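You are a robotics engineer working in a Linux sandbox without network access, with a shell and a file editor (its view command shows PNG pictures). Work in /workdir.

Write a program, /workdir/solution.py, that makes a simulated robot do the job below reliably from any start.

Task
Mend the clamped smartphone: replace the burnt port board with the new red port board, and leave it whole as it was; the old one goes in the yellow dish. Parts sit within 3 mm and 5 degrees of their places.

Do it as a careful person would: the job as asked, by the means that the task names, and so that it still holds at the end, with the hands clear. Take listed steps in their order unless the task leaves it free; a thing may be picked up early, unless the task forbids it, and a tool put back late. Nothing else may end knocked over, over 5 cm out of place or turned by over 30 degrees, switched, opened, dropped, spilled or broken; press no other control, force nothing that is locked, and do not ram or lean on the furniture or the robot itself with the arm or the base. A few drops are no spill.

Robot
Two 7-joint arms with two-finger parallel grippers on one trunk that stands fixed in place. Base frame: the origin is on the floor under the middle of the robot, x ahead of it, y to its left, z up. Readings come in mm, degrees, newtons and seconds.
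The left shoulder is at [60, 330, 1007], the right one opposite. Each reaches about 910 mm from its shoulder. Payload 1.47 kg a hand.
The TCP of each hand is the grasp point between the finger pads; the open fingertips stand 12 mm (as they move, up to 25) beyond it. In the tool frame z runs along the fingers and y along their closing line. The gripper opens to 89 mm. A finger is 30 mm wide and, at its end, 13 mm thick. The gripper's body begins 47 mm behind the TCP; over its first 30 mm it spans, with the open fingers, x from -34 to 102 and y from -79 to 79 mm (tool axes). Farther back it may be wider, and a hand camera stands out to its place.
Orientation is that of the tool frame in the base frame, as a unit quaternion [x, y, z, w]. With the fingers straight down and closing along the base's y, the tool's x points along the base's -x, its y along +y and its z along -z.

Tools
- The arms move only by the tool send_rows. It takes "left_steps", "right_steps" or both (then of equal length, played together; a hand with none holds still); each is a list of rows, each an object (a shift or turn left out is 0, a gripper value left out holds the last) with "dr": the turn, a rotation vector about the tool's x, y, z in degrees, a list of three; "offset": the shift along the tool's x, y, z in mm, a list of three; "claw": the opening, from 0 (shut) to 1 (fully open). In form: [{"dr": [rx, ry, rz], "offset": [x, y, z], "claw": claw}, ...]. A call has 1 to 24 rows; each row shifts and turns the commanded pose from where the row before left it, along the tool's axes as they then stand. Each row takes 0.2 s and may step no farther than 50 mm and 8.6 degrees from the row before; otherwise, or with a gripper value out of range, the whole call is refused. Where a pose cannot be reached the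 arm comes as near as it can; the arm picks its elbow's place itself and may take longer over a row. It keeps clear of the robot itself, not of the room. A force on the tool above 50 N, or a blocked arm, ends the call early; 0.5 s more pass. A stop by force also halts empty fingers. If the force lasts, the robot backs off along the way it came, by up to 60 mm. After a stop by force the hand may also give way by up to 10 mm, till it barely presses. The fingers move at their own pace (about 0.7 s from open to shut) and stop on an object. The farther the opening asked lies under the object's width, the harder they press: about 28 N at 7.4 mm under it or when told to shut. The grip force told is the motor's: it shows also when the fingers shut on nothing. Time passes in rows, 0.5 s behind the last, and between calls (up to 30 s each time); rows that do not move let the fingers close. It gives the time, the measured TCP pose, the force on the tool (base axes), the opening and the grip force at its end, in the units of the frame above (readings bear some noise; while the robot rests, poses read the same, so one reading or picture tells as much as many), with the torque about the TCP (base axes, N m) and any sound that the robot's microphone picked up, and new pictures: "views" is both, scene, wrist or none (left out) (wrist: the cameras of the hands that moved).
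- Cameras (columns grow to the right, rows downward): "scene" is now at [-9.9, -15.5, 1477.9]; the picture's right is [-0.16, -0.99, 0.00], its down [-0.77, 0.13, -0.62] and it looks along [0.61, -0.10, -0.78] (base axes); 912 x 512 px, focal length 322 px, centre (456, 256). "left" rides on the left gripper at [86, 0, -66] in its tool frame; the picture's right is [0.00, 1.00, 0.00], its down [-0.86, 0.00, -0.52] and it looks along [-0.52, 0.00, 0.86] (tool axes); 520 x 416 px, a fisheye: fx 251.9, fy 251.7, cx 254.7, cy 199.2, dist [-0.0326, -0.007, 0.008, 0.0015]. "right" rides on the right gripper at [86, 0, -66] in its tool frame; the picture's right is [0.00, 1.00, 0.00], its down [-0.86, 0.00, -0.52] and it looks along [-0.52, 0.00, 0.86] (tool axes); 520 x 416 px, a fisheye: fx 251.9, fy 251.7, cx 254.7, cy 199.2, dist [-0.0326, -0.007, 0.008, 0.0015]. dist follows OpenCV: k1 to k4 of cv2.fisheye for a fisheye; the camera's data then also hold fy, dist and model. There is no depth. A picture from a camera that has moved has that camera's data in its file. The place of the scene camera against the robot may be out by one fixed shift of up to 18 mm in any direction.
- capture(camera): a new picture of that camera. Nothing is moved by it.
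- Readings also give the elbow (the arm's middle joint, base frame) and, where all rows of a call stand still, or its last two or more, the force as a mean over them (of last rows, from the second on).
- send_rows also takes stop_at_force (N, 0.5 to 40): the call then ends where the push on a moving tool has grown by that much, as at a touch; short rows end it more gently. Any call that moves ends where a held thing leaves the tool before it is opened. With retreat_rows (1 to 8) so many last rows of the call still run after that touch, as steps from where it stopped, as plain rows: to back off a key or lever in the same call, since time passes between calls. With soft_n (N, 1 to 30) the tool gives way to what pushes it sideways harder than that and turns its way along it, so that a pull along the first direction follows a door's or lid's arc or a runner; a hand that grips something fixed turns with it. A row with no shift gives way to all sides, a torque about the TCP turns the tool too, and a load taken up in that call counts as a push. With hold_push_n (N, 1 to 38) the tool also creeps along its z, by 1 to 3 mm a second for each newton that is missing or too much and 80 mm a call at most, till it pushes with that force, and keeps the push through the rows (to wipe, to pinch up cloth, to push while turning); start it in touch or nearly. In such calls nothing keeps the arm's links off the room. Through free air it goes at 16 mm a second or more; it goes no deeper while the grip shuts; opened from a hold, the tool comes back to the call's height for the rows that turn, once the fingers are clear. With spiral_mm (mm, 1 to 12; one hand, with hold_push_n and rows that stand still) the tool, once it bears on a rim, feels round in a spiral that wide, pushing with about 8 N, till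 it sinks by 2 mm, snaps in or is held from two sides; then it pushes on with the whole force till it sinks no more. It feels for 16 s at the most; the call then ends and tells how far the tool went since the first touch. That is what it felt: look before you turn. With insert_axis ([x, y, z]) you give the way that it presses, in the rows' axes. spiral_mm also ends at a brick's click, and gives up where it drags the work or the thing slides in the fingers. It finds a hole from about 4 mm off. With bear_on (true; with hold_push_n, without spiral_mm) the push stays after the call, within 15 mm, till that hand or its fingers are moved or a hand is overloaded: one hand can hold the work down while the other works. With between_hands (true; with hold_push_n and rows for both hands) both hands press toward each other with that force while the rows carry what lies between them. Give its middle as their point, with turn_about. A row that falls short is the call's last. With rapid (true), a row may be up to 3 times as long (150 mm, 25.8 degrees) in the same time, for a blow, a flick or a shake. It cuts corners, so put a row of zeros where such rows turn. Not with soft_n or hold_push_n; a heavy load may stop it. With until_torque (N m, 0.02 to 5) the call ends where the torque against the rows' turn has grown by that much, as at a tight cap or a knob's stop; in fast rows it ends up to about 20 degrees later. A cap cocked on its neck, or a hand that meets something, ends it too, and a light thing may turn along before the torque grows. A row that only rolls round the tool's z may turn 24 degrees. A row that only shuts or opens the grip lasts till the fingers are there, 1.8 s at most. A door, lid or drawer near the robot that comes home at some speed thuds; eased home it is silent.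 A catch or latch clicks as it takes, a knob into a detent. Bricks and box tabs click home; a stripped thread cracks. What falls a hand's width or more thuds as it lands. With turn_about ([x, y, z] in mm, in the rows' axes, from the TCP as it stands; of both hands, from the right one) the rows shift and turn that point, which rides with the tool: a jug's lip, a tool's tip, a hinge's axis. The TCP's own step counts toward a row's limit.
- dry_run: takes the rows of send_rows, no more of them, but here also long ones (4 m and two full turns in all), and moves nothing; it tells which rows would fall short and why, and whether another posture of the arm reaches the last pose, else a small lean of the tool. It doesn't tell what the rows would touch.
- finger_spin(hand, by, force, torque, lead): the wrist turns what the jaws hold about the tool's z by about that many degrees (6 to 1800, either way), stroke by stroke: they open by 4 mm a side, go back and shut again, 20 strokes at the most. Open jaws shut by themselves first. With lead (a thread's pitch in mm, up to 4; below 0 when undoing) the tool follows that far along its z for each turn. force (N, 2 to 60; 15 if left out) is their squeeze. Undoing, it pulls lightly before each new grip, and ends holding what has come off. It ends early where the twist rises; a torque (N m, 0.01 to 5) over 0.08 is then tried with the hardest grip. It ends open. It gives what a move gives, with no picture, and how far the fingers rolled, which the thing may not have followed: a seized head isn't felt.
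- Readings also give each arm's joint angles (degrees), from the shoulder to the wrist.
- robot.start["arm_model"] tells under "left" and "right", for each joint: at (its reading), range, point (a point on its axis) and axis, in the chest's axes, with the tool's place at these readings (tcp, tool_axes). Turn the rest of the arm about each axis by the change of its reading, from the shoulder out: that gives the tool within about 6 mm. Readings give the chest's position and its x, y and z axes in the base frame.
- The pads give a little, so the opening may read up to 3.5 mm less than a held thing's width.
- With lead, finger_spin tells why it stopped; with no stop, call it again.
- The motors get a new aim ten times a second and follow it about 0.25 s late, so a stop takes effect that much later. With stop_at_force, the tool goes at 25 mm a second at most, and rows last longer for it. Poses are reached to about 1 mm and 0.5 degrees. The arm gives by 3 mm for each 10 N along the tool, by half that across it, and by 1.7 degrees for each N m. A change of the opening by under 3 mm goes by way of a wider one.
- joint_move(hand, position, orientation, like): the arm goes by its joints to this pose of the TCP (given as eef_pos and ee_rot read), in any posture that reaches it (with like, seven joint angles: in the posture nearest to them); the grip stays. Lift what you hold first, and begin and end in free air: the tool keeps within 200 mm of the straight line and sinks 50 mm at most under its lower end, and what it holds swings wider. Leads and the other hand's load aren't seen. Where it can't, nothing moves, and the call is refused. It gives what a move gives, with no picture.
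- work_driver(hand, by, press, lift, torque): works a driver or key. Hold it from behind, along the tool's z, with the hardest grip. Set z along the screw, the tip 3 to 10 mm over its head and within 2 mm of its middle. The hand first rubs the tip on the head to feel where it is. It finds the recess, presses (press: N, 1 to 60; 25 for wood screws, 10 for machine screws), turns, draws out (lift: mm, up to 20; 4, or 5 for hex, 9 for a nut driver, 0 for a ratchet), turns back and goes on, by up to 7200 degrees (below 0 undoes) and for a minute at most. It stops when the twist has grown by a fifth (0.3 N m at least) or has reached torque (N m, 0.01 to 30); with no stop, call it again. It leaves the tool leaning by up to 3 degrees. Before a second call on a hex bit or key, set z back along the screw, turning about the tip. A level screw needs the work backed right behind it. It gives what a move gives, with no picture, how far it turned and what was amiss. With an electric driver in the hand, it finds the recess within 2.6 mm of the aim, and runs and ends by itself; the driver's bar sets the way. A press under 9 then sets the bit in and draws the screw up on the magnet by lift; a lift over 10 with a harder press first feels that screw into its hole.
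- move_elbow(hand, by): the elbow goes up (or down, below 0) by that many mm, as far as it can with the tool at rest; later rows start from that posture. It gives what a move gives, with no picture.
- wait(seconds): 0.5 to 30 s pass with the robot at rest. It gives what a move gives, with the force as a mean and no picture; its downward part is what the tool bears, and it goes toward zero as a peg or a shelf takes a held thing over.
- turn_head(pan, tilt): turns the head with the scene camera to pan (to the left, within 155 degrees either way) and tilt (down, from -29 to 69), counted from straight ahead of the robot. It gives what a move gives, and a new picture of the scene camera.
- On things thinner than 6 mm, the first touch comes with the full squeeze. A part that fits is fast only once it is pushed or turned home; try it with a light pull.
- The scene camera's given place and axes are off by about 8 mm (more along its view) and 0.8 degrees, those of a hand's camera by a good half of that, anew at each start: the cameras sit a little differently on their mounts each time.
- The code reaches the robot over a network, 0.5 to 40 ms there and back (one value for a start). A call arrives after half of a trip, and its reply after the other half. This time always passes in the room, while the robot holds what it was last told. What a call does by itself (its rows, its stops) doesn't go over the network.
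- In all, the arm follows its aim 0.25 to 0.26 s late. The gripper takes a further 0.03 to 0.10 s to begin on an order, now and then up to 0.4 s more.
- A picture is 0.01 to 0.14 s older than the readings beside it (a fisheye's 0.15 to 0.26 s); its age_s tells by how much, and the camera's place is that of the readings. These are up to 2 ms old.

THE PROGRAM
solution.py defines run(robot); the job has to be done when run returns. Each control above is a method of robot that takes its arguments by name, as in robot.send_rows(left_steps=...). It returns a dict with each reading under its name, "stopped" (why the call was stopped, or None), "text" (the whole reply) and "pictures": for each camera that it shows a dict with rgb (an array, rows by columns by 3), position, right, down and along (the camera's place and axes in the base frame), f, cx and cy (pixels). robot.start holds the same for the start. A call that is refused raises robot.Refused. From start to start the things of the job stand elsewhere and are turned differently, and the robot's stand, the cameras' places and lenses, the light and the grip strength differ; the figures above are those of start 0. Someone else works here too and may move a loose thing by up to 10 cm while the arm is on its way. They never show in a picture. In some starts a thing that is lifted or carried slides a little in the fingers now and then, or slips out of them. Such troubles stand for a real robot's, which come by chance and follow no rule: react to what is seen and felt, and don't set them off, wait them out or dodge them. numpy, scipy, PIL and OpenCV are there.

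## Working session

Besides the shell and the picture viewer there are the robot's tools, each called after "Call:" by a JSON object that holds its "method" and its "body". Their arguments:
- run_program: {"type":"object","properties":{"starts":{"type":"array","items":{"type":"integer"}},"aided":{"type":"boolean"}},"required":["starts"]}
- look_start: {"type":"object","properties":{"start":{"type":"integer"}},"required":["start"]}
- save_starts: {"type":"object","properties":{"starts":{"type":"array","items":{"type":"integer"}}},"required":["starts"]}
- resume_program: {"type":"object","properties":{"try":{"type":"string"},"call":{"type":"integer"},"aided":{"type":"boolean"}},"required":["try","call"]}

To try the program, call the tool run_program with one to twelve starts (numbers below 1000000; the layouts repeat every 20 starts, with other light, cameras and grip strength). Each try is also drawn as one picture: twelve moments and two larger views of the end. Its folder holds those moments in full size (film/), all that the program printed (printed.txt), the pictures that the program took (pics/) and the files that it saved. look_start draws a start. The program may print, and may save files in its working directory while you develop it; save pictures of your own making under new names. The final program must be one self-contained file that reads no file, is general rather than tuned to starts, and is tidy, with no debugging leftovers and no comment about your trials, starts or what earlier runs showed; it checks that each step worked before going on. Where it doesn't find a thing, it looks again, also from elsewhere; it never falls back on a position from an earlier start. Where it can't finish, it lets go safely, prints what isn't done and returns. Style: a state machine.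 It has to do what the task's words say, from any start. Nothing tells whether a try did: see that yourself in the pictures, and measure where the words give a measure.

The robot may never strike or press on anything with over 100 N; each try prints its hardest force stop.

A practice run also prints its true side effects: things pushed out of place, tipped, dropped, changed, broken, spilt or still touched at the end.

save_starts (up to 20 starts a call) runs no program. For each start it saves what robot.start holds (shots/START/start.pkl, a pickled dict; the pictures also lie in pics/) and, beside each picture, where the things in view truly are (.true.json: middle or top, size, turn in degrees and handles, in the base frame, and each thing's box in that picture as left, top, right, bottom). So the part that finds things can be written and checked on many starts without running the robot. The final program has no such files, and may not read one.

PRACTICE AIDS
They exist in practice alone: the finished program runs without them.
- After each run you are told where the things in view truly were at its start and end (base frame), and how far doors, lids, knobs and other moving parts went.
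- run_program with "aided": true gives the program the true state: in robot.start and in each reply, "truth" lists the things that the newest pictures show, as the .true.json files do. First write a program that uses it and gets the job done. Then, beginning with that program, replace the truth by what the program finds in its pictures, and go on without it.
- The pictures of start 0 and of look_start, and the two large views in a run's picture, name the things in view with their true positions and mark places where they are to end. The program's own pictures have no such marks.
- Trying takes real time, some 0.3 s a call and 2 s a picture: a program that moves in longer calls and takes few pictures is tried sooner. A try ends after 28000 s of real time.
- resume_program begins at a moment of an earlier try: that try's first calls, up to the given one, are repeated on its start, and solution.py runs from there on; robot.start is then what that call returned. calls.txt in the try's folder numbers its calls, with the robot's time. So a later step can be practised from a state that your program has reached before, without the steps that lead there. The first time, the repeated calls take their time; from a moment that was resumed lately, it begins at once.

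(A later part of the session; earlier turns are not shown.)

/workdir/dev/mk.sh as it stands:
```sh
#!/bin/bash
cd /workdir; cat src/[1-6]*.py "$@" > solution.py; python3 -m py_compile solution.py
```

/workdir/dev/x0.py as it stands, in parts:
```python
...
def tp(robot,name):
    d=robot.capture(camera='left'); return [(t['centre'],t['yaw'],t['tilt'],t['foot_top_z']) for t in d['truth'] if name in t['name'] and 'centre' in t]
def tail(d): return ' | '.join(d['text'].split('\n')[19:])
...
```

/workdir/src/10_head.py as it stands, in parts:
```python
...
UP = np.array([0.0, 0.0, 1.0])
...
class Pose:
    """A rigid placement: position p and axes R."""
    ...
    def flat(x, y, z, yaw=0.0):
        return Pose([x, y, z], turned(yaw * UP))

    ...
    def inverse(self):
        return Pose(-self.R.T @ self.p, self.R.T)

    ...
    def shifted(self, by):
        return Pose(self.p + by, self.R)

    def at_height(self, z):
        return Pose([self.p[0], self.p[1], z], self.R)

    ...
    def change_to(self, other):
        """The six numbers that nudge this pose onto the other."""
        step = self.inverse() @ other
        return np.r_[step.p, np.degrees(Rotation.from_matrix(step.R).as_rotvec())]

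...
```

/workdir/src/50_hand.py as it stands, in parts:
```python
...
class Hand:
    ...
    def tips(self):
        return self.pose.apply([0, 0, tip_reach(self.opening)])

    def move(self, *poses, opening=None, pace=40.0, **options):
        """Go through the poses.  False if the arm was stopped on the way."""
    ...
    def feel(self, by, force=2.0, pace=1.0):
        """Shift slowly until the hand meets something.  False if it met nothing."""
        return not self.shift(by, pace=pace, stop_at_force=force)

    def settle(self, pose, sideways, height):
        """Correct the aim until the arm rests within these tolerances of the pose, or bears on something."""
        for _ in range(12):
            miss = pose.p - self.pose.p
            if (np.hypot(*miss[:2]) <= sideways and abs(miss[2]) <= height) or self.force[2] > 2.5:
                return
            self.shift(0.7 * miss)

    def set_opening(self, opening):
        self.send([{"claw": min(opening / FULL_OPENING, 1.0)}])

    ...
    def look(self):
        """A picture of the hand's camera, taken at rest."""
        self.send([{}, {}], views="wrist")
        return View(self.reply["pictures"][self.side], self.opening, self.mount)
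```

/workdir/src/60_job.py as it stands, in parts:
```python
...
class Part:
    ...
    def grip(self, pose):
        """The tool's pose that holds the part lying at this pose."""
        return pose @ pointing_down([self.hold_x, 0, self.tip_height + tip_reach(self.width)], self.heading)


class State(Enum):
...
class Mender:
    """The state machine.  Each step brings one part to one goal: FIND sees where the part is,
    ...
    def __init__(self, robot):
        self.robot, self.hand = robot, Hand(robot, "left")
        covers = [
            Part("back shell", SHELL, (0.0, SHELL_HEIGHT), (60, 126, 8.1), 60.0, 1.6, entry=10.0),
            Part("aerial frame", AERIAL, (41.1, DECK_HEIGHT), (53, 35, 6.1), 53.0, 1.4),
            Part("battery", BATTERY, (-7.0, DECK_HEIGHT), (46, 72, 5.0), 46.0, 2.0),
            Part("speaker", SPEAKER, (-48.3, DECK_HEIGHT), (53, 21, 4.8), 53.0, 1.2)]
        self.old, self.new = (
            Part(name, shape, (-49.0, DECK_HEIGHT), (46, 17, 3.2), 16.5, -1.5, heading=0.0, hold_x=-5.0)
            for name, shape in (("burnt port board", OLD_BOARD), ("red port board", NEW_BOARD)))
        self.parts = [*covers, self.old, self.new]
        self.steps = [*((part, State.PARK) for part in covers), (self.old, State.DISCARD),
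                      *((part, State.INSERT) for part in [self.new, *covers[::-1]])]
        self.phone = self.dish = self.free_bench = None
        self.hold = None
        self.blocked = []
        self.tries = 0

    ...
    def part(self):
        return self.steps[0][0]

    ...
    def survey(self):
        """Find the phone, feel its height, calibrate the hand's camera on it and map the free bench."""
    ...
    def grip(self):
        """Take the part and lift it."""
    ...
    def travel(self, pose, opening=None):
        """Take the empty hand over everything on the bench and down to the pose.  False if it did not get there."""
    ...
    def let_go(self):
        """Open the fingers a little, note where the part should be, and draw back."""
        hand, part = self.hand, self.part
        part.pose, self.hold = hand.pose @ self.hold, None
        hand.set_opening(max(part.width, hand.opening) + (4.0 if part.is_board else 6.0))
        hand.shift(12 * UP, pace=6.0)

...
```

```bash
cd /workdir; cat > dev/y3.py <<'EOF'

def tr(m,name):
    for t in m.hand.reply.get('truth',[]):
        if name in t['name'] and 'centre' in t: return Pose.flat(*t['centre'][:2],t['foot_top_z'][0],t['yaw']),t['tilt']
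    return None,None
def shuttle(m,part,name,a,b,n,h,ask):
    H=m.hand; part.tip_height=h; m.steps=[(part,State.PARK)]
    for k in range(n):
        if part.pose.p[2]<m.bench+5: part.pose=part.pose.at_height(m.bench)
        tgt=part.grip(part.pose)
        m.travel(tgt.shifted(9*UP),opening=part.width+8); H.move(tgt,pace=3,stop_at_force=3); H.settle(tgt,1.5,0.4)
        H.set_opening(ask); m.hold=H.pose.inverse()@part.pose; hh=H.tips[2]-part.pose.p[2]; gf=H.squeeze
        to=m.phone@Pose([*(a if k%2 else b),0])
        lift=max(part.pose.p[2]+8,m.bench+12)
        H.move(H.aim.shifted((lift-part.pose.p[2])*UP),pace=2)
        ok=H.move(to.at_height(lift)@m.hold.inverse(),pace=20) and H.squeeze>1.2
        p,t=tr(m,name)
        print(name,k,f'h {hh:.1f} gf {gf}',ok,'w',H.opening,'slide',None if p is None else (H.pose@m.hold).change_to(p)[[0,1,2,5]],t,flush=True)
        if ok: H.move(to.shifted(4*UP)@m.hold.inverse()); H.feel(-8*UP,pace=2)
        m.let_go(); H.look() if not ok else 0
        p,t=tr(m,name)
        if p is None or t>5: print('stop',t); return
        part.pose=p
def run(robot):
    m=Mender(robot); m.survey()
    shuttle(m,m.parts[0],'back shell',(-210,-50),(-210,90),10,0.8,50)
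    shuttle(m,m.parts[1],'aerial',(-110,-70),(-110,110),8,1.0,43)
    shuttle(m,m.parts[2],'pouch',(-110,50),(-110,-70),8,1.2,36)
EOF
cat > dev/quiet.py <<'EOF'

_say0=_say
def _say(*a):
    if any(k in str(a[0]) for k in ('STOP','unfold')): _say0(*a)
EOF
dev/mk.sh dev/trace.py dev/quiet.py dev/y3.py
```

```text
(no output)
```

Call:
{"method": "run_program", "body": {"starts": [0,17,19,4], "aided": true}}

```text
start 0: the program ran to its end; ended at 210 s after 163 calls; force stops 0; side effects: none; picture: runs/028_start0/film.png
truly, at the start (base frame, mm): red port board middle [578.0, -41.0, 794.0], turned -26.0 degrees; back shell middle [495.0, 43.0, 807.0], turned -45.0 degrees; yellow dish top [651.0, -134.0, 784.0], turned -45.0 degrees; felt cleaning pad middle [587.0, 220.0, 788.0]; board rest middle [578.0, -41.0, 786.0], turned -26.0 degrees; white parts tray middle [693.0, 128.0, 790.0], turned -45.0 degrees; yellow dish middle [651.0, -134.0, 791.0], turned -45.0 degrees; steel tweezers middle [768.0, 81.0, 784.0], turned 50.0 degrees; tweezer leg middle [756.0, 71.0, 784.0], turned to -0.0 degrees (shut 0.0, open 4.0)
truly, at the end (base frame, mm): red port board middle [578.0, -41.0, 794.0], turned -26.0 degrees; speaker module middle [461.0, 8.0, 806.0], turned -45.0 degrees; pouch battery middle [368.0, 71.0, 783.0], turned -45.0 degrees; aerial frame middle [494.0, 198.0, 783.0], turned -45.0 degrees; back shell middle [311.0, 156.0, 784.0], turned -45.0 degrees; yellow dish top [651.0, -134.0, 784.0], turned -45.0 degrees; board rest middle [578.0, -41.0, 786.0], turned -26.0 degrees; felt cleaning pad middle [587.0, 220.0, 788.0]; white parts tray middle [693.0, 128.0, 790.0], turned -45.0 degrees; yellow dish middle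 [651.0, -134.0, 791.0], turned -45.0 degrees; steel tweezers middle [768.0, 81.0, 784.0], turned 50.0 degrees; tweezer leg middle [756.0, 71.0, 784.0], turned to -0.0 degrees (shut 0.0, open 4.0); precision screwdriver middle [831.0, 47.0, 788.0], turned 39.0 degrees
truly, parts that move: tweezer leg turns from 0 (shut) to 4 (open) degrees: -0 at the start, -0 to -0 on the way, -0 at the end
[7]    unfold [65.7, 6.5, -33.8, 101.7, 3.6, 73.3, -104.2]
calibrate [-4.93 -2.24  3.73  0.17  0.26 -0.33] [495.82  42.81 780.3 ] -44.93 0.91
back shell 0 h 0.8 gf 25.8 True w 59.9 slide [-0.07 -0.38 -1.1  -0.07] 0
back shell 1 h 0.9 gf 24.6 True w 60.3 slide [-0.46 -0.26 -0.8  -0.  ] 0
back shell 2 h 0.6 gf 25.5 True w 60.2 slide [ 0.99  0.   -0.    1.  ] 0
back shell 3 h 0.8 gf 24.6 True w 59.8 slide [-0.42 -0.42 -0.5  -0.13] 0
back shell 4 h 0.8 gf 24.4 True w 59.7 slide [ 0.16 -0.52 -0.2  -0.  ] 0
back shell 5 h 0.6 gf 24.7 True w 59.8 slide [-0.49 -0.92 -0.8   0.  ] 0
back shell 6 h 0.8 gf 25.2 True w 60.2 slide [-0.99  0.43 -0.1  -0.11] 0
back shell 7 h 0.8 gf 24.5 True w 60.1 slide [-0.47  0.12 -0.8   0.  ] 0
back shell 8 h 0.5 gf 25.2 True w 59.9 slide [-0.57  0.57 -0.7   0.  ] 0
back shell 9 h 0.7 gf 24.4 True w 60.1 slide [-0.81 -0.16  0.1   0.04] 0
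aerial 0 h 0.8 gf 25.8 True w 53.2 slide None None
stop None
pouch 0 h 1.3 gf 25.8 True w 46.0 slide None None
stop None

start 17: the program ran to its end; ended at 327 s after 261 calls; force stops 0; side effects: none; picture: runs/028_start17/film.png
truly, at the start (base frame, mm): red port board middle [511.0, -30.0, 794.0], turned -40.0 degrees; back shell middle [460.0, 78.0, 807.0], turned -45.0 degrees; yellow dish top [615.0, -99.0, 784.0], turned -45.0 degrees; felt cleaning pad middle [552.0, 255.0, 788.0]; board rest middle [511.0, -30.0, 786.0], turned -40.0 degrees; white parts tray middle [658.0, 163.0, 790.0], turned -45.0 degrees; yellow dish middle [615.0, -99.0, 791.0], turned -45.0 degrees; steel tweezers middle [733.0, 116.0, 784.0], turned 50.0 degrees; tweezer leg middle [720.0, 106.0, 784.0], turned to -0.0 degrees (shut 0.0, open 4.0)
truly, at the end (base frame, mm): red port board middle [511.0, -30.0, 794.0], turned -40.0 degrees; speaker module middle [425.0, 44.0, 806.0], turned -45.0 degrees; pouch battery middle [367.0, 134.0, 786.0], turned -46.0 degrees; aerial frame middle [333.0, 104.0, 784.0], turned -46.0 degrees; back shell middle [275.0, 189.0, 784.0], turned -45.0 degrees; yellow dish top [615.0, -99.0, 784.0], turned -45.0 degrees; felt cleaning pad middle [552.0, 255.0, 788.0]; board rest middle [511.0, -30.0, 786.0], turned -40.0 degrees; white parts tray middle [658.0, 163.0, 790.0], turned -45.0 degrees; steel tweezers middle [733.0, 116.0, 784.0], turned 50.0 degrees; tweezer leg middle [720.0, 106.0, 784.0], turned to -0.0 degrees (shut 0.0, open 4.0); yellow dish middle [615.0, -99.0, 791.0], turned -45.0 degrees; red scrap tray middle [764.0, 297.0, 800.0], turned -45.0 degrees; precision screwdriver middle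 [796.0, 82.0, 788.0], turned 39.0 degrees; spare part box middle [665.0, 552.0, 794.0], turned -48.0 degrees
truly, parts that move: tweezer leg turns from 0 (shut) to 4 (open) degrees: -0 at the start, -0 to -0 on the way, -0 at the end
[6]    unfold [56.5, -2.5, -22.8, 110.8, -1.1, 71.6, -101.0]
calibrate [-2.29  3.41  4.47  0.24 -0.11 -0.06] [459.09  77.62 780.5 ] -45.05 0.9
back shell 0 h 1.1 gf 24.7 True w 59.9 slide [-0.63  0.44 -0.8   0.05] 0
back shell 1 h 1.0 gf 23.2 True w 60.0 slide [-0.46  0.31 -1.4   0.  ] 0
[75]    STOP stopped in row 8 (left hand): the held thing left the tool; the commanded pose is now the measured one f [ 0.  -0.1 -0.4] w 50.7
back shell 2 h 1.2 gf 23.4 False w 50.7 slide [  1.98 -13.86 -12.4    1.  ] 0
back shell 3 h 1.7 gf 23.3 True w 60.0 slide [ 0.63 -0.59 -0.8  -0.13] 0
back shell 4 h 0.6 gf 23.0 True w 60.3 slide [-0.21 -0.21 -0.   -0.  ] 0
back shell 5 h 0.5 gf 23.4 True w 59.9 slide [ 0.24  0.29 -0.9  -0.  ] 0
back shell 6 h 0.7 gf 23.5 True w 59.9 slide [-0.12  0.33 -0.5  -0.11] 0
back shell 7 h 0.7 gf 23.3 True w 60.2 slide [-0.49  0.64 -0.3   0.  ] 0
back shell 8 h 0.6 gf 23.8 True w 60.1 slide [ 0.28  0.85 -0.3  -0.  ] 0
back shell 9 h 0.5 gf 22.9 True w 59.9 slide [ 0.49 -0.35 -0.6  -0.  ] 0
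aerial 0 h 1.3 gf 24.4 True w 52.6 slide [0.77 0.11 0.1  0.05] 0
aerial 1 h 0.6 gf 25.0 True w 53.1 slide [ 0.47  0.27 -0.   -0.11] 0
aerial 2 h 0.9 gf 25.5 True w 53.0 slide [ 0.31  0.69 -0.71  0.  ] 0
aerial 3 h 1.0 gf 25.6 True w 53.3 slide [-0.   -0.14 -1.2  -0.  ] 0
aerial 4 h 0.6 gf 25.5 True w 53.0 slide [ 0.35  0.78 -0.3  -0.  ] 0
aerial 5 h 0.9 gf 26.1 True w 52.8 slide [ 0.38  0.11 -0.6   0.  ] 0
aerial 6 h 0.9 gf 26.1 True w 52.8 slide [-0.51  0.31 -0.8   0.15] 0
aerial 7 h 1.2 gf 25.7 True w 53.1 slide [-0.33 -0.13 -0.1  -0.  ] 0
pouch 0 h 1.6 gf 24.8 True w 46.1 slide [-0.51  0.57 -0.3   0.05] 0
[311]    STOP stopped in row 1 (left hand): the held thing left the tool; the commanded pose is now the measured one f [0.  0.4 1. ] w 35.7
[324]    STOP stopped in row 6 (left hand): the held thing left the tool; the commanded pose is now the measured one f [ 0.  -0.4 -0.1] w 35.6
pouch 1 h 1.0 gf 24.7 False w 35.6 slide [  4.76 -65.93 -15.19  -0.98] 6
stop 6

start 19: the program ran to its end; ended at 296 s after 237 calls; force stops 0; side effects: none; picture: runs/028_start19/film.png
truly, at the start (base frame, mm): red port board middle [508.0, -2.0, 794.0], turned -63.0 degrees; back shell middle [460.0, 78.0, 807.0], turned -45.0 degrees; yellow dish top [615.0, -99.0, 784.0], turned -45.0 degrees; felt cleaning pad middle [551.0, 255.0, 788.0]; board rest middle [508.0, -2.0, 786.0], turned -63.0 degrees; yellow dish middle [615.0, -99.0, 791.0], turned -45.0 degrees; white parts tray middle [658.0, 163.0, 790.0], turned -45.0 degrees; steel tweezers middle [733.0, 116.0, 784.0], turned 50.0 degrees; tweezer leg middle [720.0, 106.0, 784.0], turned to -0.0 degrees (shut 0.0, open 4.0)
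truly, at the end (base frame, mm): red port board middle [508.0, -2.0, 794.0], turned -63.0 degrees; speaker module middle [425.0, 44.0, 806.0], turned -45.0 degrees; pouch battery middle [371.0, 97.0, 783.0], turned -45.0 degrees; aerial frame middle [458.0, 233.0, 783.0], turned -45.0 degrees; back shell middle [276.0, 190.0, 784.0], turned -45.0 degrees; yellow dish top [615.0, -99.0, 784.0], turned -45.0 degrees; felt cleaning pad middle [551.0, 255.0, 788.0]; board rest middle [508.0, -2.0, 786.0], turned -63.0 degrees; white parts tray middle [658.0, 163.0, 790.0], turned -45.0 degrees; steel tweezers middle [733.0, 116.0, 784.0], turned 50.0 degrees; tweezer leg middle [720.0, 106.0, 784.0], turned to -0.0 degrees (shut 0.0, open 4.0); yellow dish middle [615.0, -99.0, 791.0], turned -45.0 degrees; red scrap tray middle [764.0, 297.0, 800.0], turned -45.0 degrees; precision screwdriver middle [796.0, 82.0, 788.0], turned 39.0 degrees; spare part box middle [664.0, 552.0, 794.0], turned -48.0 degrees; charging board middle [810.0, -23.0, 788.0], turned -37.0 degrees
truly, parts that move: tweezer leg turns from 0 (shut) to 4 (open) degrees: -0 at the start, -0 to -0 on the way, -0 at the end
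[6]    unfold [50.6, -2.2, -15.8, 110.6, -0.6, 71.4, -99.9]
calibrate [ -1.87  -0.2  -10.37  -0.04   0.5    0.08] [459.12  78.4  780.5 ] -44.9 0.89
back shell 0 h 0.7 gf 26.3 True w 59.7 slide [ 0.34  0.2  -0.9  -0.1 ] 0
back shell 1 h 1.0 gf 25.2 True w 60.3 slide [-0.57  0.71 -0.6   0.  ] 0
back shell 2 h 1.1 gf 24.3 True w 60.1 slide [-0.92 -0.21 -1.1  -0.  ] 0
back shell 3 h 1.0 gf 24.6 True w 59.9 slide [ 0.28  0.14 -0.4  -0.04] 0
back shell 4 h 0.5 gf 24.9 True w 60.0 slide [ 0.2   0.45 -0.9   0.04] 0
back shell 5 h 1.2 gf 25.6 True w 59.9 slide [-0.08 -0.12 -1.    0.  ] 0
back shell 6 h 0.7 gf 25.2 True w 59.9 slide [ 1.34 -0.21 -1.   -0.  ] 0
back shell 7 h 0.8 gf 25.0 True w 60.0 slide [-0.54 -0.77 -0.8  -0.15] 0
back shell 8 h 0.4 gf 25.1 True w 59.8 slide [ 0.34  0.35 -3.3   0.49] 0
back shell 9 h 0.5 gf 24.4 True w 60.0 slide [ 0.82  0.51 -1.3  -0.02] 0
aerial 0 h 1.3 gf 26.0 True w 52.7 slide None None
stop None
[206]    STOP stopped in row 7 (left hand): the held thing left the tool; the commanded pose is now the measured one f [-0.3 -0.1 -0.1] w 35.5
pouch 0 h 1.8 gf 26.5 False w 35.5 slide None None
pouch 1 h 8.6 gf 3.7 False w 36.6 slide [ 35.97 -98.84 -13.49  -0.1 ] 0
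pouch 2 h 8.5 gf 3.1 False w 36.0 slide [ 35.03  21.73 -10.92  -0.15] 0
pouch 3 h 8.5 gf 3.0 False w 35.6 slide [  33.55 -100.42  -10.64   -0.  ] 0
pouch 4 h 8.8 gf 2.8 False w 36.1 slide [ 34.31  21.9  -11.83  -0.26] 0
pouch 5 h 8.6 gf 3.6 False w 36.0 slide [  36.05 -100.97  -12.38   -0.36] 0
pouch 6 h 8.7 gf 3.1 False w 35.7 slide [ 35.02  21.34 -13.68   0.  ] 0
pouch 7 h 8.7 gf 3.0 False w 36.0 slide [ 33.66 -98.2  -12.56  -0.1 ] 0

start 4: the program ran to its end; ended at 228 s after 188 calls; force stops 0; side effects: none; picture: runs/028_start4/film.png
truly, at the start (base frame, mm): red port board middle [648.0, 29.0, 794.0], turned -36.0 degrees; back shell middle [601.0, 149.0, 807.0], turned -45.0 degrees; yellow dish top [757.0, -28.0, 784.0], turned -45.0 degrees; board rest middle [648.0, 29.0, 786.0], turned -36.0 degrees
truly, at the end (base frame, mm): red port board middle [648.0, 29.0, 794.0], turned -36.0 degrees; speaker module middle [567.0, 114.0, 806.0], turned -45.0 degrees; pouch battery middle [474.0, 177.0, 783.0], turned -45.0 degrees; aerial frame middle [601.0, 303.0, 783.0], turned -45.0 degrees; back shell middle [416.0, 261.0, 784.0], turned -45.0 degrees; yellow dish top [757.0, -28.0, 784.0], turned -45.0 degrees; board rest middle [648.0, 29.0, 786.0], turned -36.0 degrees; felt cleaning pad middle [693.0, 326.0, 788.0]; white parts tray middle [799.0, 234.0, 790.0], turned -45.0 degrees; yellow dish middle [757.0, -28.0, 791.0], turned -45.0 degrees; steel tweezers middle [874.0, 187.0, 784.0], turned 50.0 degrees; tweezer leg middle [862.0, 177.0, 784.0], turned to -0.0 degrees (shut 0.0, open 4.0); precision screwdriver middle [937.0, 153.0, 788.0], turned 39.0 degrees
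truly, parts that move: tweezer leg turns from 0 (shut) to 4 (open) degrees: -0 at the start, -0 to -0 on the way, -0 at the end
[6]    unfold [49.3, 20.1, -36.4, 86.6, 12.2, 77.2, -123.1]
calibrate [ 3.58  0.46  4.34 -0.19 -0.03 -0.19] [600.6  148.66 780.3 ] -44.86 0.91
back shell 0 h 1.0 gf 25.4 True w 60.2 slide [-0.38 -0.32 -0.4  -0.14] 0
back shell 1 h 1.7 gf 25.3 True w 60.0 slide [-1.18 -0.13  0.3  -0.  ] 0
back shell 2 h 0.7 gf 25.2 True w 59.9 slide [ 0.14  0.24 -0.8   0.49] 0
back shell 3 h 0.6 gf 24.6 True w 60.0 slide [ 0.89 -0.03 -0.3  -0.02] 0
back shell 4 h 1.1 gf 25.0 True w 59.9 slide [ 0.49  0.21 -0.1   0.  ] 0
back shell 5 h 1.3 gf 25.5 True w 60.0 slide [-0.14 -0.71 -0.1   0.  ] 0
back shell 6 h 0.4 gf 25.1 True w 59.7 slide [0.42 0.71 0.1  0.  ] 0
back shell 7 h 1.1 gf 24.6 True w 60.0 slide [ 0.49  0.92 -0.2  -0.  ] 0
back shell 8 h 1.2 gf 24.6 True w 60.0 slide [-0.21 -0.21 -0.6  -0.  ] 0
back shell 9 h 0.6 gf 24.7 True w 59.8 slide [ 0.03 -0.48 -0.4  -0.  ] 0
aerial 0 h 1.4 gf 26.2 True w 53.3 slide None None
stop None
pouch 0 h 1.4 gf 26.1 True w 46.0 slide None None
stop None
```

```bash
cd /workdir; for d in runs/028_*; do echo "## $d"; grep -v 'True w .* \[ *-\?[01]\.[0-9 ]* *-\?[01]\.[0-9 ]* *-\?[01]\.[0-9 ]* *-\?[01]\.[0-9 ]*\] [01]$' $d/printed.txt | cut -c1-150; done
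```

```text
## runs/028_start0
[7]    unfold [65.7, 6.5, -33.8, 101.7, 3.6, 73.3, -104.2]
calibrate [-4.93 -2.24  3.73  0.17  0.26 -0.33] [495.82  42.81 780.3 ] -44.93 0.91
aerial 0 h 0.8 gf 25.8 True w 53.2 slide None None
stop None
pouch 0 h 1.3 gf 25.8 True w 46.0 slide None None
stop None
## runs/028_start17
[6]    unfold [56.5, -2.5, -22.8, 110.8, -1.1, 71.6, -101.0]
calibrate [-2.29  3.41  4.47  0.24 -0.11 -0.06] [459.09  77.62 780.5 ] -45.05 0.9
[75]    STOP stopped in row 8 (left hand): the held thing left the tool; the commanded pose is now the measured one f [ 0.  -0.1 -0.4] w 50.7
back shell 2 h 1.2 gf 23.4 False w 50.7 slide [  1.98 -13.86 -12.4    1.  ] 0
[311]    STOP stopped in row 1 (left hand): the held thing left the tool; the commanded pose is now the measured one f [0.  0.4 1. ] w 35.7
[324]    STOP stopped in row 6 (left hand): the held thing left the tool; the commanded pose is now the measured one f [ 0.  -0.4 -0.1] w 35.6
pouch 1 h 1.0 gf 24.7 False w 35.6 slide [  4.76 -65.93 -15.19  -0.98] 6
stop 6
## runs/028_start19
[6]    unfold [50.6, -2.2, -15.8, 110.6, -0.6, 71.4, -99.9]
calibrate [ -1.87  -0.2  -10.37  -0.04   0.5    0.08] [459.12  78.4  780.5 ] -44.9 0.89
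back shell 8 h 0.4 gf 25.1 True w 59.8 slide [ 0.34  0.35 -3.3   0.49] 0
aerial 0 h 1.3 gf 26.0 True w 52.7 slide None None
stop None
[206]    STOP stopped in row 7 (left hand): the held thing left the tool; the commanded pose is now the measured one f [-0.3 -0.1 -0.1] w 35.5
pouch 0 h 1.8 gf 26.5 False w 35.5 slide None None
pouch 1 h 8.6 gf 3.7 False w 36.6 slide [ 35.97 -98.84 -13.49  -0.1 ] 0
pouch 2 h 8.5 gf 3.1 False w 36.0 slide [ 35.03  21.73 -10.92  -0.15] 0
pouch 3 h 8.5 gf 3.0 False w 35.6 slide [  33.55 -100.42  -10.64   -0.  ] 0
pouch 4 h 8.8 gf 2.8 False w 36.1 slide [ 34.31  21.9  -11.83  -0.26] 0
pouch 5 h 8.6 gf 3.6 False w 36.0 slide [  36.05 -100.97  -12.38   -0.36] 0
pouch 6 h 8.7 gf 3.1 False w 35.7 slide [ 35.02  21.34 -13.68   0.  ] 0
pouch 7 h 8.7 gf 3.0 False w 36.0 slide [ 33.66 -98.2  -12.56  -0.1 ] 0
## runs/028_start4
[6]    unfold [49.3, 20.1, -36.4, 86.6, 12.2, 77.2, -123.1]
calibrate [ 3.58  0.46  4.34 -0.19 -0.03 -0.19] [600.6  148.66 780.3 ] -44.86 0.91
aerial 0 h 1.4 gf 26.2 True w 53.3 slide None None
stop None
pouch 0 h 1.4 gf 26.1 True w 46.0 slide None None
stop None
```

```bash
cd /workdir; ls; ls src dev; wc -l src/*.py; cat src/10_head.py src/20_shapes.py
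```

```text
__pycache__
dev
pics
runs
shots
solution.py
src
start0
dev:
cal0.py
d0.npy
e1.py
e10.py
e11.py
e12.py
e2.py
e3.py
e4.py
e5.py
e6.py
e7.py
e8.py
e9.py
env.py
lib0.py
log.sh
m1.py
m2.py
m3.py
m4.py
mk.sh
mont.py
quiet.py
rv.py
trace.py
vis0.py
x0.py
x1.py
x2.py
x3.py
x4.py
x5.py
y1.py
y2.py
y3.py

src:
10_head.py
20_shapes.py
30_vision.py
35_spot.py
50_hand.py
60_job.py
   77 src/10_head.py
  133 src/20_shapes.py
  165 src/30_vision.py
   54 src/35_spot.py
  140 src/50_hand.py
  513 src/60_job.py
 1082 total
"""Replace the burnt port board of the clamped smartphone with the red one.

The left hand takes off the back shell, the aerial frame, the battery and the
speaker, parks them beside the clamp, swaps the boards and builds the phone up
again.  Every part is measured in its seat before it is taken out, and is
brought back to that measure.  Lengths are in mm, angles in degrees, forces in N.
"""
from dataclasses import dataclass, replace
from enum import Enum, auto

import cv2
import numpy as np
from scipy.ndimage import gaussian_filter1d
from scipy.optimize import least_squares
from scipy.spatial.transform import Rotation

UP = np.array([0.0, 0.0, 1.0])


# ---------------------------------------------------------------- geometry

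def turned(degrees):
    """Rotation matrix of a rotation vector in degrees."""
    return Rotation.from_rotvec(np.radians(degrees)).as_matrix()


def wrap(degrees):
    return (degrees + 180.0) % 360.0 - 180.0


class Pose:
    """A rigid placement: position p and axes R."""

    def __init__(self, p, R=None):
        self.p = np.array(p, float)
        self.R = np.eye(3) if R is None else np.array(R, float)

    @staticmethod
    def flat(x, y, z, yaw=0.0):
        return Pose([x, y, z], turned(yaw * UP))

    def __matmul__(self, other):
        return Pose(self.p + self.R @ other.p, self.R @ other.R)

    def inverse(self):
        return Pose(-self.R.T @ self.p, self.R.T)

    def apply(self, points):
        return np.asarray(points) @ self.R.T + self.p

    def shifted(self, by):
        return Pose(self.p + by, self.R)

    def at_height(self, z):
        return Pose([self.p[0], self.p[1], z], self.R)

    def nudged(self, change):
        """Shifted and turned by six numbers along its own axes."""
        return self @ Pose(change[:3], turned(change[3:6]))

    def change_to(self, other):
        """The six numbers that nudge this pose onto the other."""
        step = self.inverse() @ other
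        return np.r_[step.p, np.degrees(Rotation.from_matrix(step.R).as_rotvec())]

    def levelled(self):
        return Pose.flat(*self.p, self.yaw)

    @property
    def yaw(self):
        return float(np.degrees(np.arctan2(self.R[1, 0], self.R[0, 0])))

    @property
    def tilt(self):
        return float(np.degrees(np.arccos(np.clip(abs(self.R[2, 2]), 0.0, 1.0))))


# ---------------------------------------------------------------- how the things look

@dataclass
class Patch:
    """A rounded rectangle of one colour, z above the foot of its thing.

    `beside` is the colour round it (None: whatever lies behind).  A patch with
    a `foot` has a wall down to that height.  A `line` is drawn as an outline.
    `trust` weighs its edges in a fit; with 0 it only serves to spot the thing.
    """
    x: float
    y: float
    z: float
    width: float
    length: float
    radius: float
    colour: tuple
    beside: tuple = None
    foot: float = None
    line: bool = False
    trust: float = 1.0

    def distance(self, x, y):
        """Signed distance from the border, negative inside."""
        dx = np.abs(x - self.x) - self.width / 2 + self.radius
        dy = np.abs(y - self.y) - self.length / 2 + self.radius
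        return (np.hypot(np.maximum(dx, 0), np.maximum(dy, 0))
                + np.minimum(np.maximum(dx, dy), 0) - self.radius)

    def border(self):
        """Points along the border and their outward normals."""
        spacing = np.clip((self.width + self.length) / 24, 1.0, 4.0)
        half = np.array([self.width, self.length]) / 2
        points, normals = [], []
        for side in range(4):
            normal = np.round(turned(90 * side * UP)[:2, 0])
            along = np.array([-normal[1], normal[0]])
            run = np.abs(along) @ half - max(self.radius, 1.0)
            count = int(2 * run / spacing + 0.5)
            for s in (np.arange(count) + 0.5) / max(count, 1) * 2 - 1:
                points.append(normal * half + along * run * s)
                normals.append(normal)
            count = int(self.radius * np.pi / 2 / spacing + 0.5) if self.radius > 1.5 else 0
            for a in (np.arange(count) + 0.5) / max(count, 1) * np.pi / 2:
                radial = normal * np.cos(a) + along * np.sin(a)
                points.append((normal + along) * (half - self.radius) + radial * self.radius)
                normals.append(radial)
        return np.array(points) + [self.x, self.y], np.array(normals)


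class Shape:
    """A thing seen from above: patches, the later ones lying over the earlier."""

    def __init__(self, *patches):
        self.patches = patches
        rows = []
        for index, patch in enumerate(patches):
            if not patch.trust:
                continue
            step = np.zeros(3)
            if patch.beside is not None:
                step = np.subtract(patch.beside, patch.colour).astype(float)
                step /= np.linalg.norm(step)
            foot = patch.z if patch.foot is None else patch.foot
            covers = [other for other in patches[index + 1:] if other.z > patch.z and not other.line]
            for point, normal in zip(*patch.border()):
                if all(cover.distance(*point) > 1.0 for cover in covers):
                    rows.append([*point, patch.z, *normal, 0, *step, foot, patch.line, patch.trust, index])
        rows = np.array(rows)
        self.points, self.normals, self.steps = rows[:, 0:3], rows[:, 3:6], rows[:, 6:9]
        self.feet, self.lines, self.trust, self.owner = rows[:, 9], rows[:, 10] > 0, rows[:, 11], rows[:, 12]
        self.top = float(np.average(self.points[:, 2], weights=self.trust))
        self.radius = max(np.hypot(abs(p.x) + p.width / 2, abs(p.y) + p.length / 2) for p in patches)

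    def paint(self, yaw, grain, margin):
        """A top view on the bench, turned by yaw, and the mask of the thing with a margin."""
        ticks = np.arange(-int((self.radius + margin) / grain) - 1, int((self.radius + margin) / grain) + 2) * grain
        grid = np.stack([*np.meshgrid(ticks, ticks), np.zeros((len(ticks),) * 2)], -1) @ turned(yaw * UP)
        picture = np.full(grid.shape, BENCH, np.float32)
        mask = np.zeros(grid.shape[:2], bool)
        for patch in self.patches:
            distance = patch.distance(grid[..., 0], grid[..., 1])
            mask |= distance < margin
            share = np.clip(0.5 - (np.abs(distance) - 0.5 if patch.line else distance) / grain, 0, 1)[..., None]
            picture += (share * (np.array(patch.colour) - picture)).astype(np.float32)
        return picture, mask


BENCH = (120, 120, 120)
GREEN, TEAL, RED, OLIVE = (45, 140, 70), (60, 130, 135), (160, 45, 45), (75, 85, 60)
BLACK, CHARCOAL, SLATE, STEEL = (40, 40, 42), (62, 64, 66), (82, 88, 96), (185, 190, 192)
GOLD, FOIL, MINT, YELLOW = (200, 165, 90), (190, 195, 195), (80, 165, 100), (205, 170, 35)

CLAMP = Shape(
    Patch(0, 0, 8.5, 96.0, 172.0, 6.0, GREEN, (140, 110, 125), foot=0.0, trust=0.5),
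    *(Patch(x, y, 10.85, 6.8, 6.8, 3.4, STEEL, GREEN) for x in (-39.1, 39.1) for y in (-77.1, 77.1)))
SHELL = Shape(
    Patch(0, 0, 8.1, 59.6, 125.2, 8.0, TEAL, foot=0.0, trust=0.7),
    Patch(-15.1, 45.0, 8.5, 15.1, 24.5, 7.0, BLACK, TEAL),
    Patch(-15.1, 38.5, 9.0, 3.6, 3.6, 1.8, (215, 210, 170), BLACK))
AERIAL = Shape(
    Patch(0, 0, 5.7, 53.2, 34.5, 3.0, SLATE, foot=0.0, trust=0.2),
    Patch(-15.1, 8.0, 5.7, 10.8, 11.0, 0.0, BLACK, trust=0.0),
    Patch(8.95, 0, 6.15, 26.3, 21.9, 3.0, GOLD, SLATE, line=True),
    Patch(8.95, 0, 6.15, 18.5, 13.9, 3.0, GOLD, SLATE, line=True))
BATTERY = Shape(
    Patch(0, 0, 4.9, 45.6, 57.8, 1.6, FOIL, BLACK),
    Patch(-11.0, 17.5, 4.9, 15.0, 4.5, 0.0, BENCH, trust=0.0),
    Patch(10.5, -22.0, 4.9, 14.0, 4.5, 0.0, BENCH, trust=0.0),
    Patch(0, -30.7, 5.4, 16.0, 9.6, 0.0, MINT))
SPEAKER = Shape(
    Patch(0, 0, 4.5, 53.0, 21.3, 3.0, CHARCOAL, foot=0.0, trust=0.2),
    Patch(-13.4, -0.1, 4.95, 18.8, 12.0, 2.0, (150, 152, 152), CHARCOAL),
    Patch(12.9, -4.65, 5.05, 20.4, 4.75, 0.0, GOLD, CHARCOAL))
DISH = Shape(Patch(0, 0, 22.0, 100.0, 85.0, 8.0, YELLOW, (150, 150, 170), foot=0.0))


def port_board(colour, socket):
    return Shape(
        Patch(0, 0, 1.0, 46.0, 17.0, 1.0, colour, trust=0.0),
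        Patch(0, -5.0, 3.2, 8.0, 6.5, 0.0, socket, trust=0.0),
        Patch(0.3, 5.3, 2.0, 9.0, 3.0, 0.0, BLACK, trust=0.0),
        Patch(-14.55, 0, 3.25, 8.15, 13.1, 0.0, STEEL, colour),
        Patch(15.05, -2.0, 3.15, 9.0, 9.0, 4.5, STEEL, colour))


NEW_BOARD, OLD_BOARD = port_board(RED, STEEL), port_board(OLIVE, BLACK)
SHELL_HEIGHT, DECK_HEIGHT, RIB_HEIGHT, REST_HEIGHT = 22.6, 23.4, 1.4, 12.0
CLOSED_PHONE = Shape(*CLAMP.patches, *(
    replace(patch, z=patch.z + SHELL_HEIGHT, foot=None if patch.foot is None else SHELL_HEIGHT - 1.0)
    for patch in SHELL.patches))
```

```bash
cd /workdir; cat src/30_vision.py src/35_spot.py
```

```text
# ---------------------------------------------------------------- seeing

FINGER_HALF_WIDTH, FINGER_THICKNESS = 15.0, 13.0
CAMERA_ON_TOOL = Pose([86.0, 0.0, -66.0], turned([0.0, -31.23, 0.0]) @ turned(90 * UP))
FLAT, LIFTED, FREE = (0, 1, 5), (0, 1, 2, 5), (0, 1, 2, 3, 4, 5)


def tip_reach(opening):
    """How far the fingertips stand beyond the TCP at this opening."""
    return float(np.interp(opening, [0, 10, 20, 30, 40, 50, 60, 70, 80, 89],
                           [24.7, 25.2, 25.3, 25.1, 24.3, 23.0, 21.3, 18.9, 15.8, 12.3]))


class View:
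    """A picture with its camera.  `mount` corrects the camera's given place."""

    def __init__(self, picture, opening=None, mount=np.zeros(6)):
        self.data = picture
        self.rgb = picture["rgb"].astype(np.float32)
        axes = np.array([picture["right"], picture["down"], picture["along"]]).T
        self.given = Pose(picture["position"], Rotation.from_matrix(axes).as_matrix())
        self.tool = self.given @ CAMERA_ON_TOOL.inverse()
        self.opening = opening
        self.camera = self.given.nudged(mount)

    def project(self, points, camera=None):
        camera = camera or self.camera
        local = (points - camera.p) @ camera.R
        data = self.data
        if data.get("model") == "fisheye":
            radius = np.maximum(np.hypot(local[..., 0], local[..., 1]), 1e-9)
            angle = np.arctan2(radius, local[..., 2])
            scale = angle * np.polyval([*data["dist"][::-1], 1.0], angle ** 2) / radius
        else:
            scale = 1 / np.maximum(local[..., 2], 1e-3)
        return local[..., :2] * scale[..., None] * [data["f"], data.get("fy", data["f"])] + [data["cx"], data["cy"]]

    def sees(self, points):
        """Whether the points lie in the picture and not behind the hand."""
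        pixels = self.project(points)
        rows, columns = self.rgb.shape[:2]
        seen = np.all((pixels > 4) & (pixels < [columns - 5, rows - 5]), axis=-1)
        if self.opening is None:
            return seen
        seen &= (np.linalg.norm(pixels - [self.data["cx"], self.data["cy"]], axis=-1) < 0.49 * columns)
        seen &= pixels[..., 1] < 0.82 * rows
        eye = self.tool.inverse().apply(self.camera.p)
        ray = self.tool.inverse().apply(points) - eye
        for x in (FINGER_HALF_WIDTH, 0.0, -FINGER_HALF_WIDTH):
            share = (x - eye[0]) / np.minimum(ray[..., 0], -1e-6)
            aside = np.abs(eye[1] + share * ray[..., 1]) - self.opening / 2
            above = tip_reach(self.opening) + 1.5 - eye[2] - share * ray[..., 2]
            seen &= ~((share < 1.02) & (above > 0) & (aside > -1.5) & (aside < FINGER_THICKNESS + 0.6 * above))
        return seen

    def colours(self, points):
        pixels = self.project(points).astype(np.float32)
        return cv2.remap(self.rgb, pixels[..., 0], pixels[..., 1], cv2.INTER_CUBIC)

    def top_view(self, centre, half, grain):
        """The level plane round centre as seen from straight above, scaled so that the bench is mid grey."""
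        ticks = np.arange(-int(half / grain), int(half / grain) + 1) * grain
        points = np.stack([*np.meshgrid(ticks, ticks), np.zeros((len(ticks),) * 2)], -1) + centre
        picture, seen = self.colours(points), self.sees(points)
        spread = np.ptp(self.rgb, axis=-1) / (self.rgb.max(-1) + 1)
        dull = self.rgb[(spread < 0.35) & (self.rgb.max(-1) > 50)]
        picture *= (np.array(BENCH) / np.median(dull, axis=0)).astype(np.float32)
        picture[~seen] = BENCH
        return picture, seen, points


@dataclass
class Edges:
    """Border points of a shape, and where one view shows them."""
    view: View
    points: np.ndarray
    pixels: np.ndarray
    across: np.ndarray
    trust: np.ndarray
    owner: np.ndarray
    sought: float

    def misses(self, pose, camera=None):
        """How many pixels each point lies beside its edge if the thing has this pose."""
        return np.sum((self.view.project(pose.apply(self.points), camera) - self.pixels) * self.across, axis=1)


def find_edges(view, shape, pose, reach):
    """Look for each border point of the shape along its normal, up to reach away."""
    points, normals = shape.points.copy(), shape.normals @ pose.R.T
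    wall_shows = np.sum((view.camera.p - pose.apply(points)) * normals, axis=1) > 0
    points[wall_shows, 2] = shape.feet[wall_shows]
    world = pose.apply(points)
    seen = view.sees(world)
    if not seen.any():
        return Edges(view, points[:0], np.zeros((0, 2)), np.zeros((0, 2)), np.zeros(0), np.zeros(0), 0.0)
    points, world, normals = points[seen], world[seen], normals[seen]
    steps, lines, trust = shape.steps[seen], shape.lines[seen], shape.trust[seen]

    pixels = view.project(world)
    along = view.project(world + 0.1 * np.cross(pose.R[:, 2], normals)) - pixels
    along /= np.linalg.norm(along, axis=1, keepdims=True)
    across = along[:, ::-1] * [1, -1]
    per_mm = np.sum((view.project(world + 0.1 * normals) - pixels) * across, axis=1) * 10
    across *= np.sign(per_mm)[:, None]
    span = np.maximum(reach * np.abs(per_mm), 1.5)
    offsets = np.arange(-np.ceil(span.max()) - 3, np.ceil(span.max()) + 3.1, 0.25)
    profile = 0
    for slide in (-1.0, 0.0, 1.0):
        at = ((pixels + slide * along)[:, None] + offsets[:, None] * across[:, None]).astype(np.float32)
        profile = profile + cv2.remap(view.rgb, at[..., 0], at[..., 1], cv2.INTER_CUBIC) / 3

    slope = gaussian_filter1d(profile, 2.5, axis=1, order=1) * 4
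    ridge = gaussian_filter1d(profile, 3.5, axis=1, order=2) * 16
    response = np.where(steps.any(axis=1)[:, None], np.einsum("nkc,nc->nk", slope, steps), np.linalg.norm(slope, axis=2))
    response = np.where(lines[:, None], np.einsum("nkc,nc->nk", ridge, steps), response)
    response /= profile.mean(axis=(1, 2))[:, None] + 20
    peak = (response > np.roll(response, 1, 1)) & (response >= np.roll(response, -1, 1))
    nearness = 1 - 0.6 * (offsets / span[:, None]) ** 2
    merit = np.where(peak & (np.abs(offsets) <= span[:, None]), response * nearness, 0)
    best = np.clip(merit.argmax(axis=1), 1, len(offsets) - 2)
    before, top, after = (response[np.arange(len(best)), best + k] for k in (-1, 0, 1))
    found = (merit.max(axis=1) > 0) & (top > 0.035)
    offset = offsets[best] + 0.125 * (before - after) / np.minimum(before - 2 * top + after, -1e-9)
    return Edges(view, points[found], (pixels + offset[:, None] * across)[found], across[found],
                 trust[found], shape.owner[seen][found], float(trust.sum()))


@dataclass
class Fit:
    """A pose, the share of the sought edges that agree with it, and the share that was in view."""
    pose: Pose
    support: float
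    in_view: float


def fit(views, shape, pose, free=FLAT, reaches=(3.0, 2.0, 1.2, 0.8)):
    """Move the pose, in the free ones of its six directions, until the shape lies on the pictures' edges."""
    def moved(values):
        change = np.zeros(6)
        change[list(free)] = values
        return pose.nudged(change)

    for reach in reaches:
        sets = [find_edges(view, shape, pose, reach) for view in views]
        if sum(len(edges.points) for edges in sets) < 12:
            return Fit(pose, 0.0, 0.0)
        trust = np.concatenate([edges.trust for edges in sets])
        weights, values = trust, np.zeros(len(free))

        def misses(values):
            return np.concatenate([edges.misses(moved(values)) for edges in sets])

        miss = misses(values)
        slopes = np.stack([(misses(0.01 * unit) - miss) / 0.01 for unit in np.eye(len(free))], axis=1)
        for scale in np.geomspace(2 * reach, 0.4 * reach, 6):
            weights = trust / (1 + ((miss + slopes @ values) / scale) ** 2)
            normal = slopes.T @ (weights[:, None] * slopes) + 0.02 * np.eye(len(free))
            values = -np.linalg.solve(normal, slopes.T @ (weights * miss))
        miss = misses(values)
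        pose = moved(values)
    sought = sum(edges.sought for edges in sets)
    return Fit(pose, float(trust[np.abs(miss) < 0.7].sum() / sought), sought / shape.trust.sum() / len(views))


def spot(view, shape, centre, half, grain, yaws=range(0, 360, 10), count=4):
    """The likeliest (score, pose) of a thing that stands within half of centre, by its colours."""
    margin = 1.5 * grain
    picture, _, points = view.top_view(centre + shape.top * UP, half + shape.radius + margin + 2 * grain, grain)
    picture = np.log(np.maximum(picture, 0) + 25)
    level, power = picture.sum(-1), (picture ** 2).sum(-1)
    best, best_yaw = -1.0, 0.0
    for yaw in yaws:
        pattern, mask = shape.paint(yaw, grain, margin)
        pattern = np.log(pattern + 25)
        pattern = (pattern - pattern[mask].mean()) * mask[..., None]
        area = mask.astype(np.float32)
        variance = (cv2.matchTemplate(power, area, cv2.TM_CCORR)
                    - cv2.matchTemplate(level, area, cv2.TM_CCORR) ** 2 / (3 * area.sum()))
        score = 2 * cv2.matchTemplate(picture, pattern, cv2.TM_CCORR) / (variance + (pattern ** 2).sum())
        best_yaw = np.where(score > best, yaw, best_yaw)
        best = np.maximum(score, best)
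    border = (len(picture) - len(best)) // 2
    peaks = np.argwhere(best == cv2.dilate(best, np.ones((5, 5), np.uint8)))
    peaks = sorted(map(tuple, peaks), key=lambda peak: -best[peak])[:count]
    return [(float(best[r, c]), Pose.flat(*points[r + border, c + border, :2], centre[2], best_yaw[r, c]))
            for r, c in peaks]


def calibrate(views, poses, height):
    """The hand camera's mount and the phone's pose that explain all views of the closed phone.

    `poses` are the phone's rough poses as each view shows it, `height` is the bench's.
    Also gives the share of edges that agree.
    """
    mount = np.zeros(6)
    phone = Pose.flat(*np.mean([pose.p[:2] for pose in poses], axis=0), height, poses[0].yaw)
    for reach in (1.5, 1.5, 1.0):
        sets = [find_edges(view, CLOSED_PHONE, pose, reach) for view, pose in zip(views, poses)]
        trust = np.concatenate([edges.trust for edges in sets])

        def placed(values):
            return phone.nudged([*values[6:8], 0, 0, 0, values[8]])

        def misses(values):
            return np.concatenate([edges.misses(placed(values), edges.view.given.nudged(values[:6])) for edges in sets])

        values = np.r_[mount, np.zeros(3)]
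        for loss in ("soft_l1", "cauchy"):
            values = least_squares(lambda v: np.r_[misses(v) * np.sqrt(trust), v[:3] / 20, v[3:6] / 2],
                                   values, loss=loss, f_scale=0.4).x
        support = trust[np.abs(misses(values)) < 1.0].sum() / sum(edges.sought for edges in sets)
        mount, phone = values[:6], placed(values)
        poses = [phone] * len(views)
        for view in views:
            view.camera = view.given.nudged(mount)
    return mount, phone, float(support)
```

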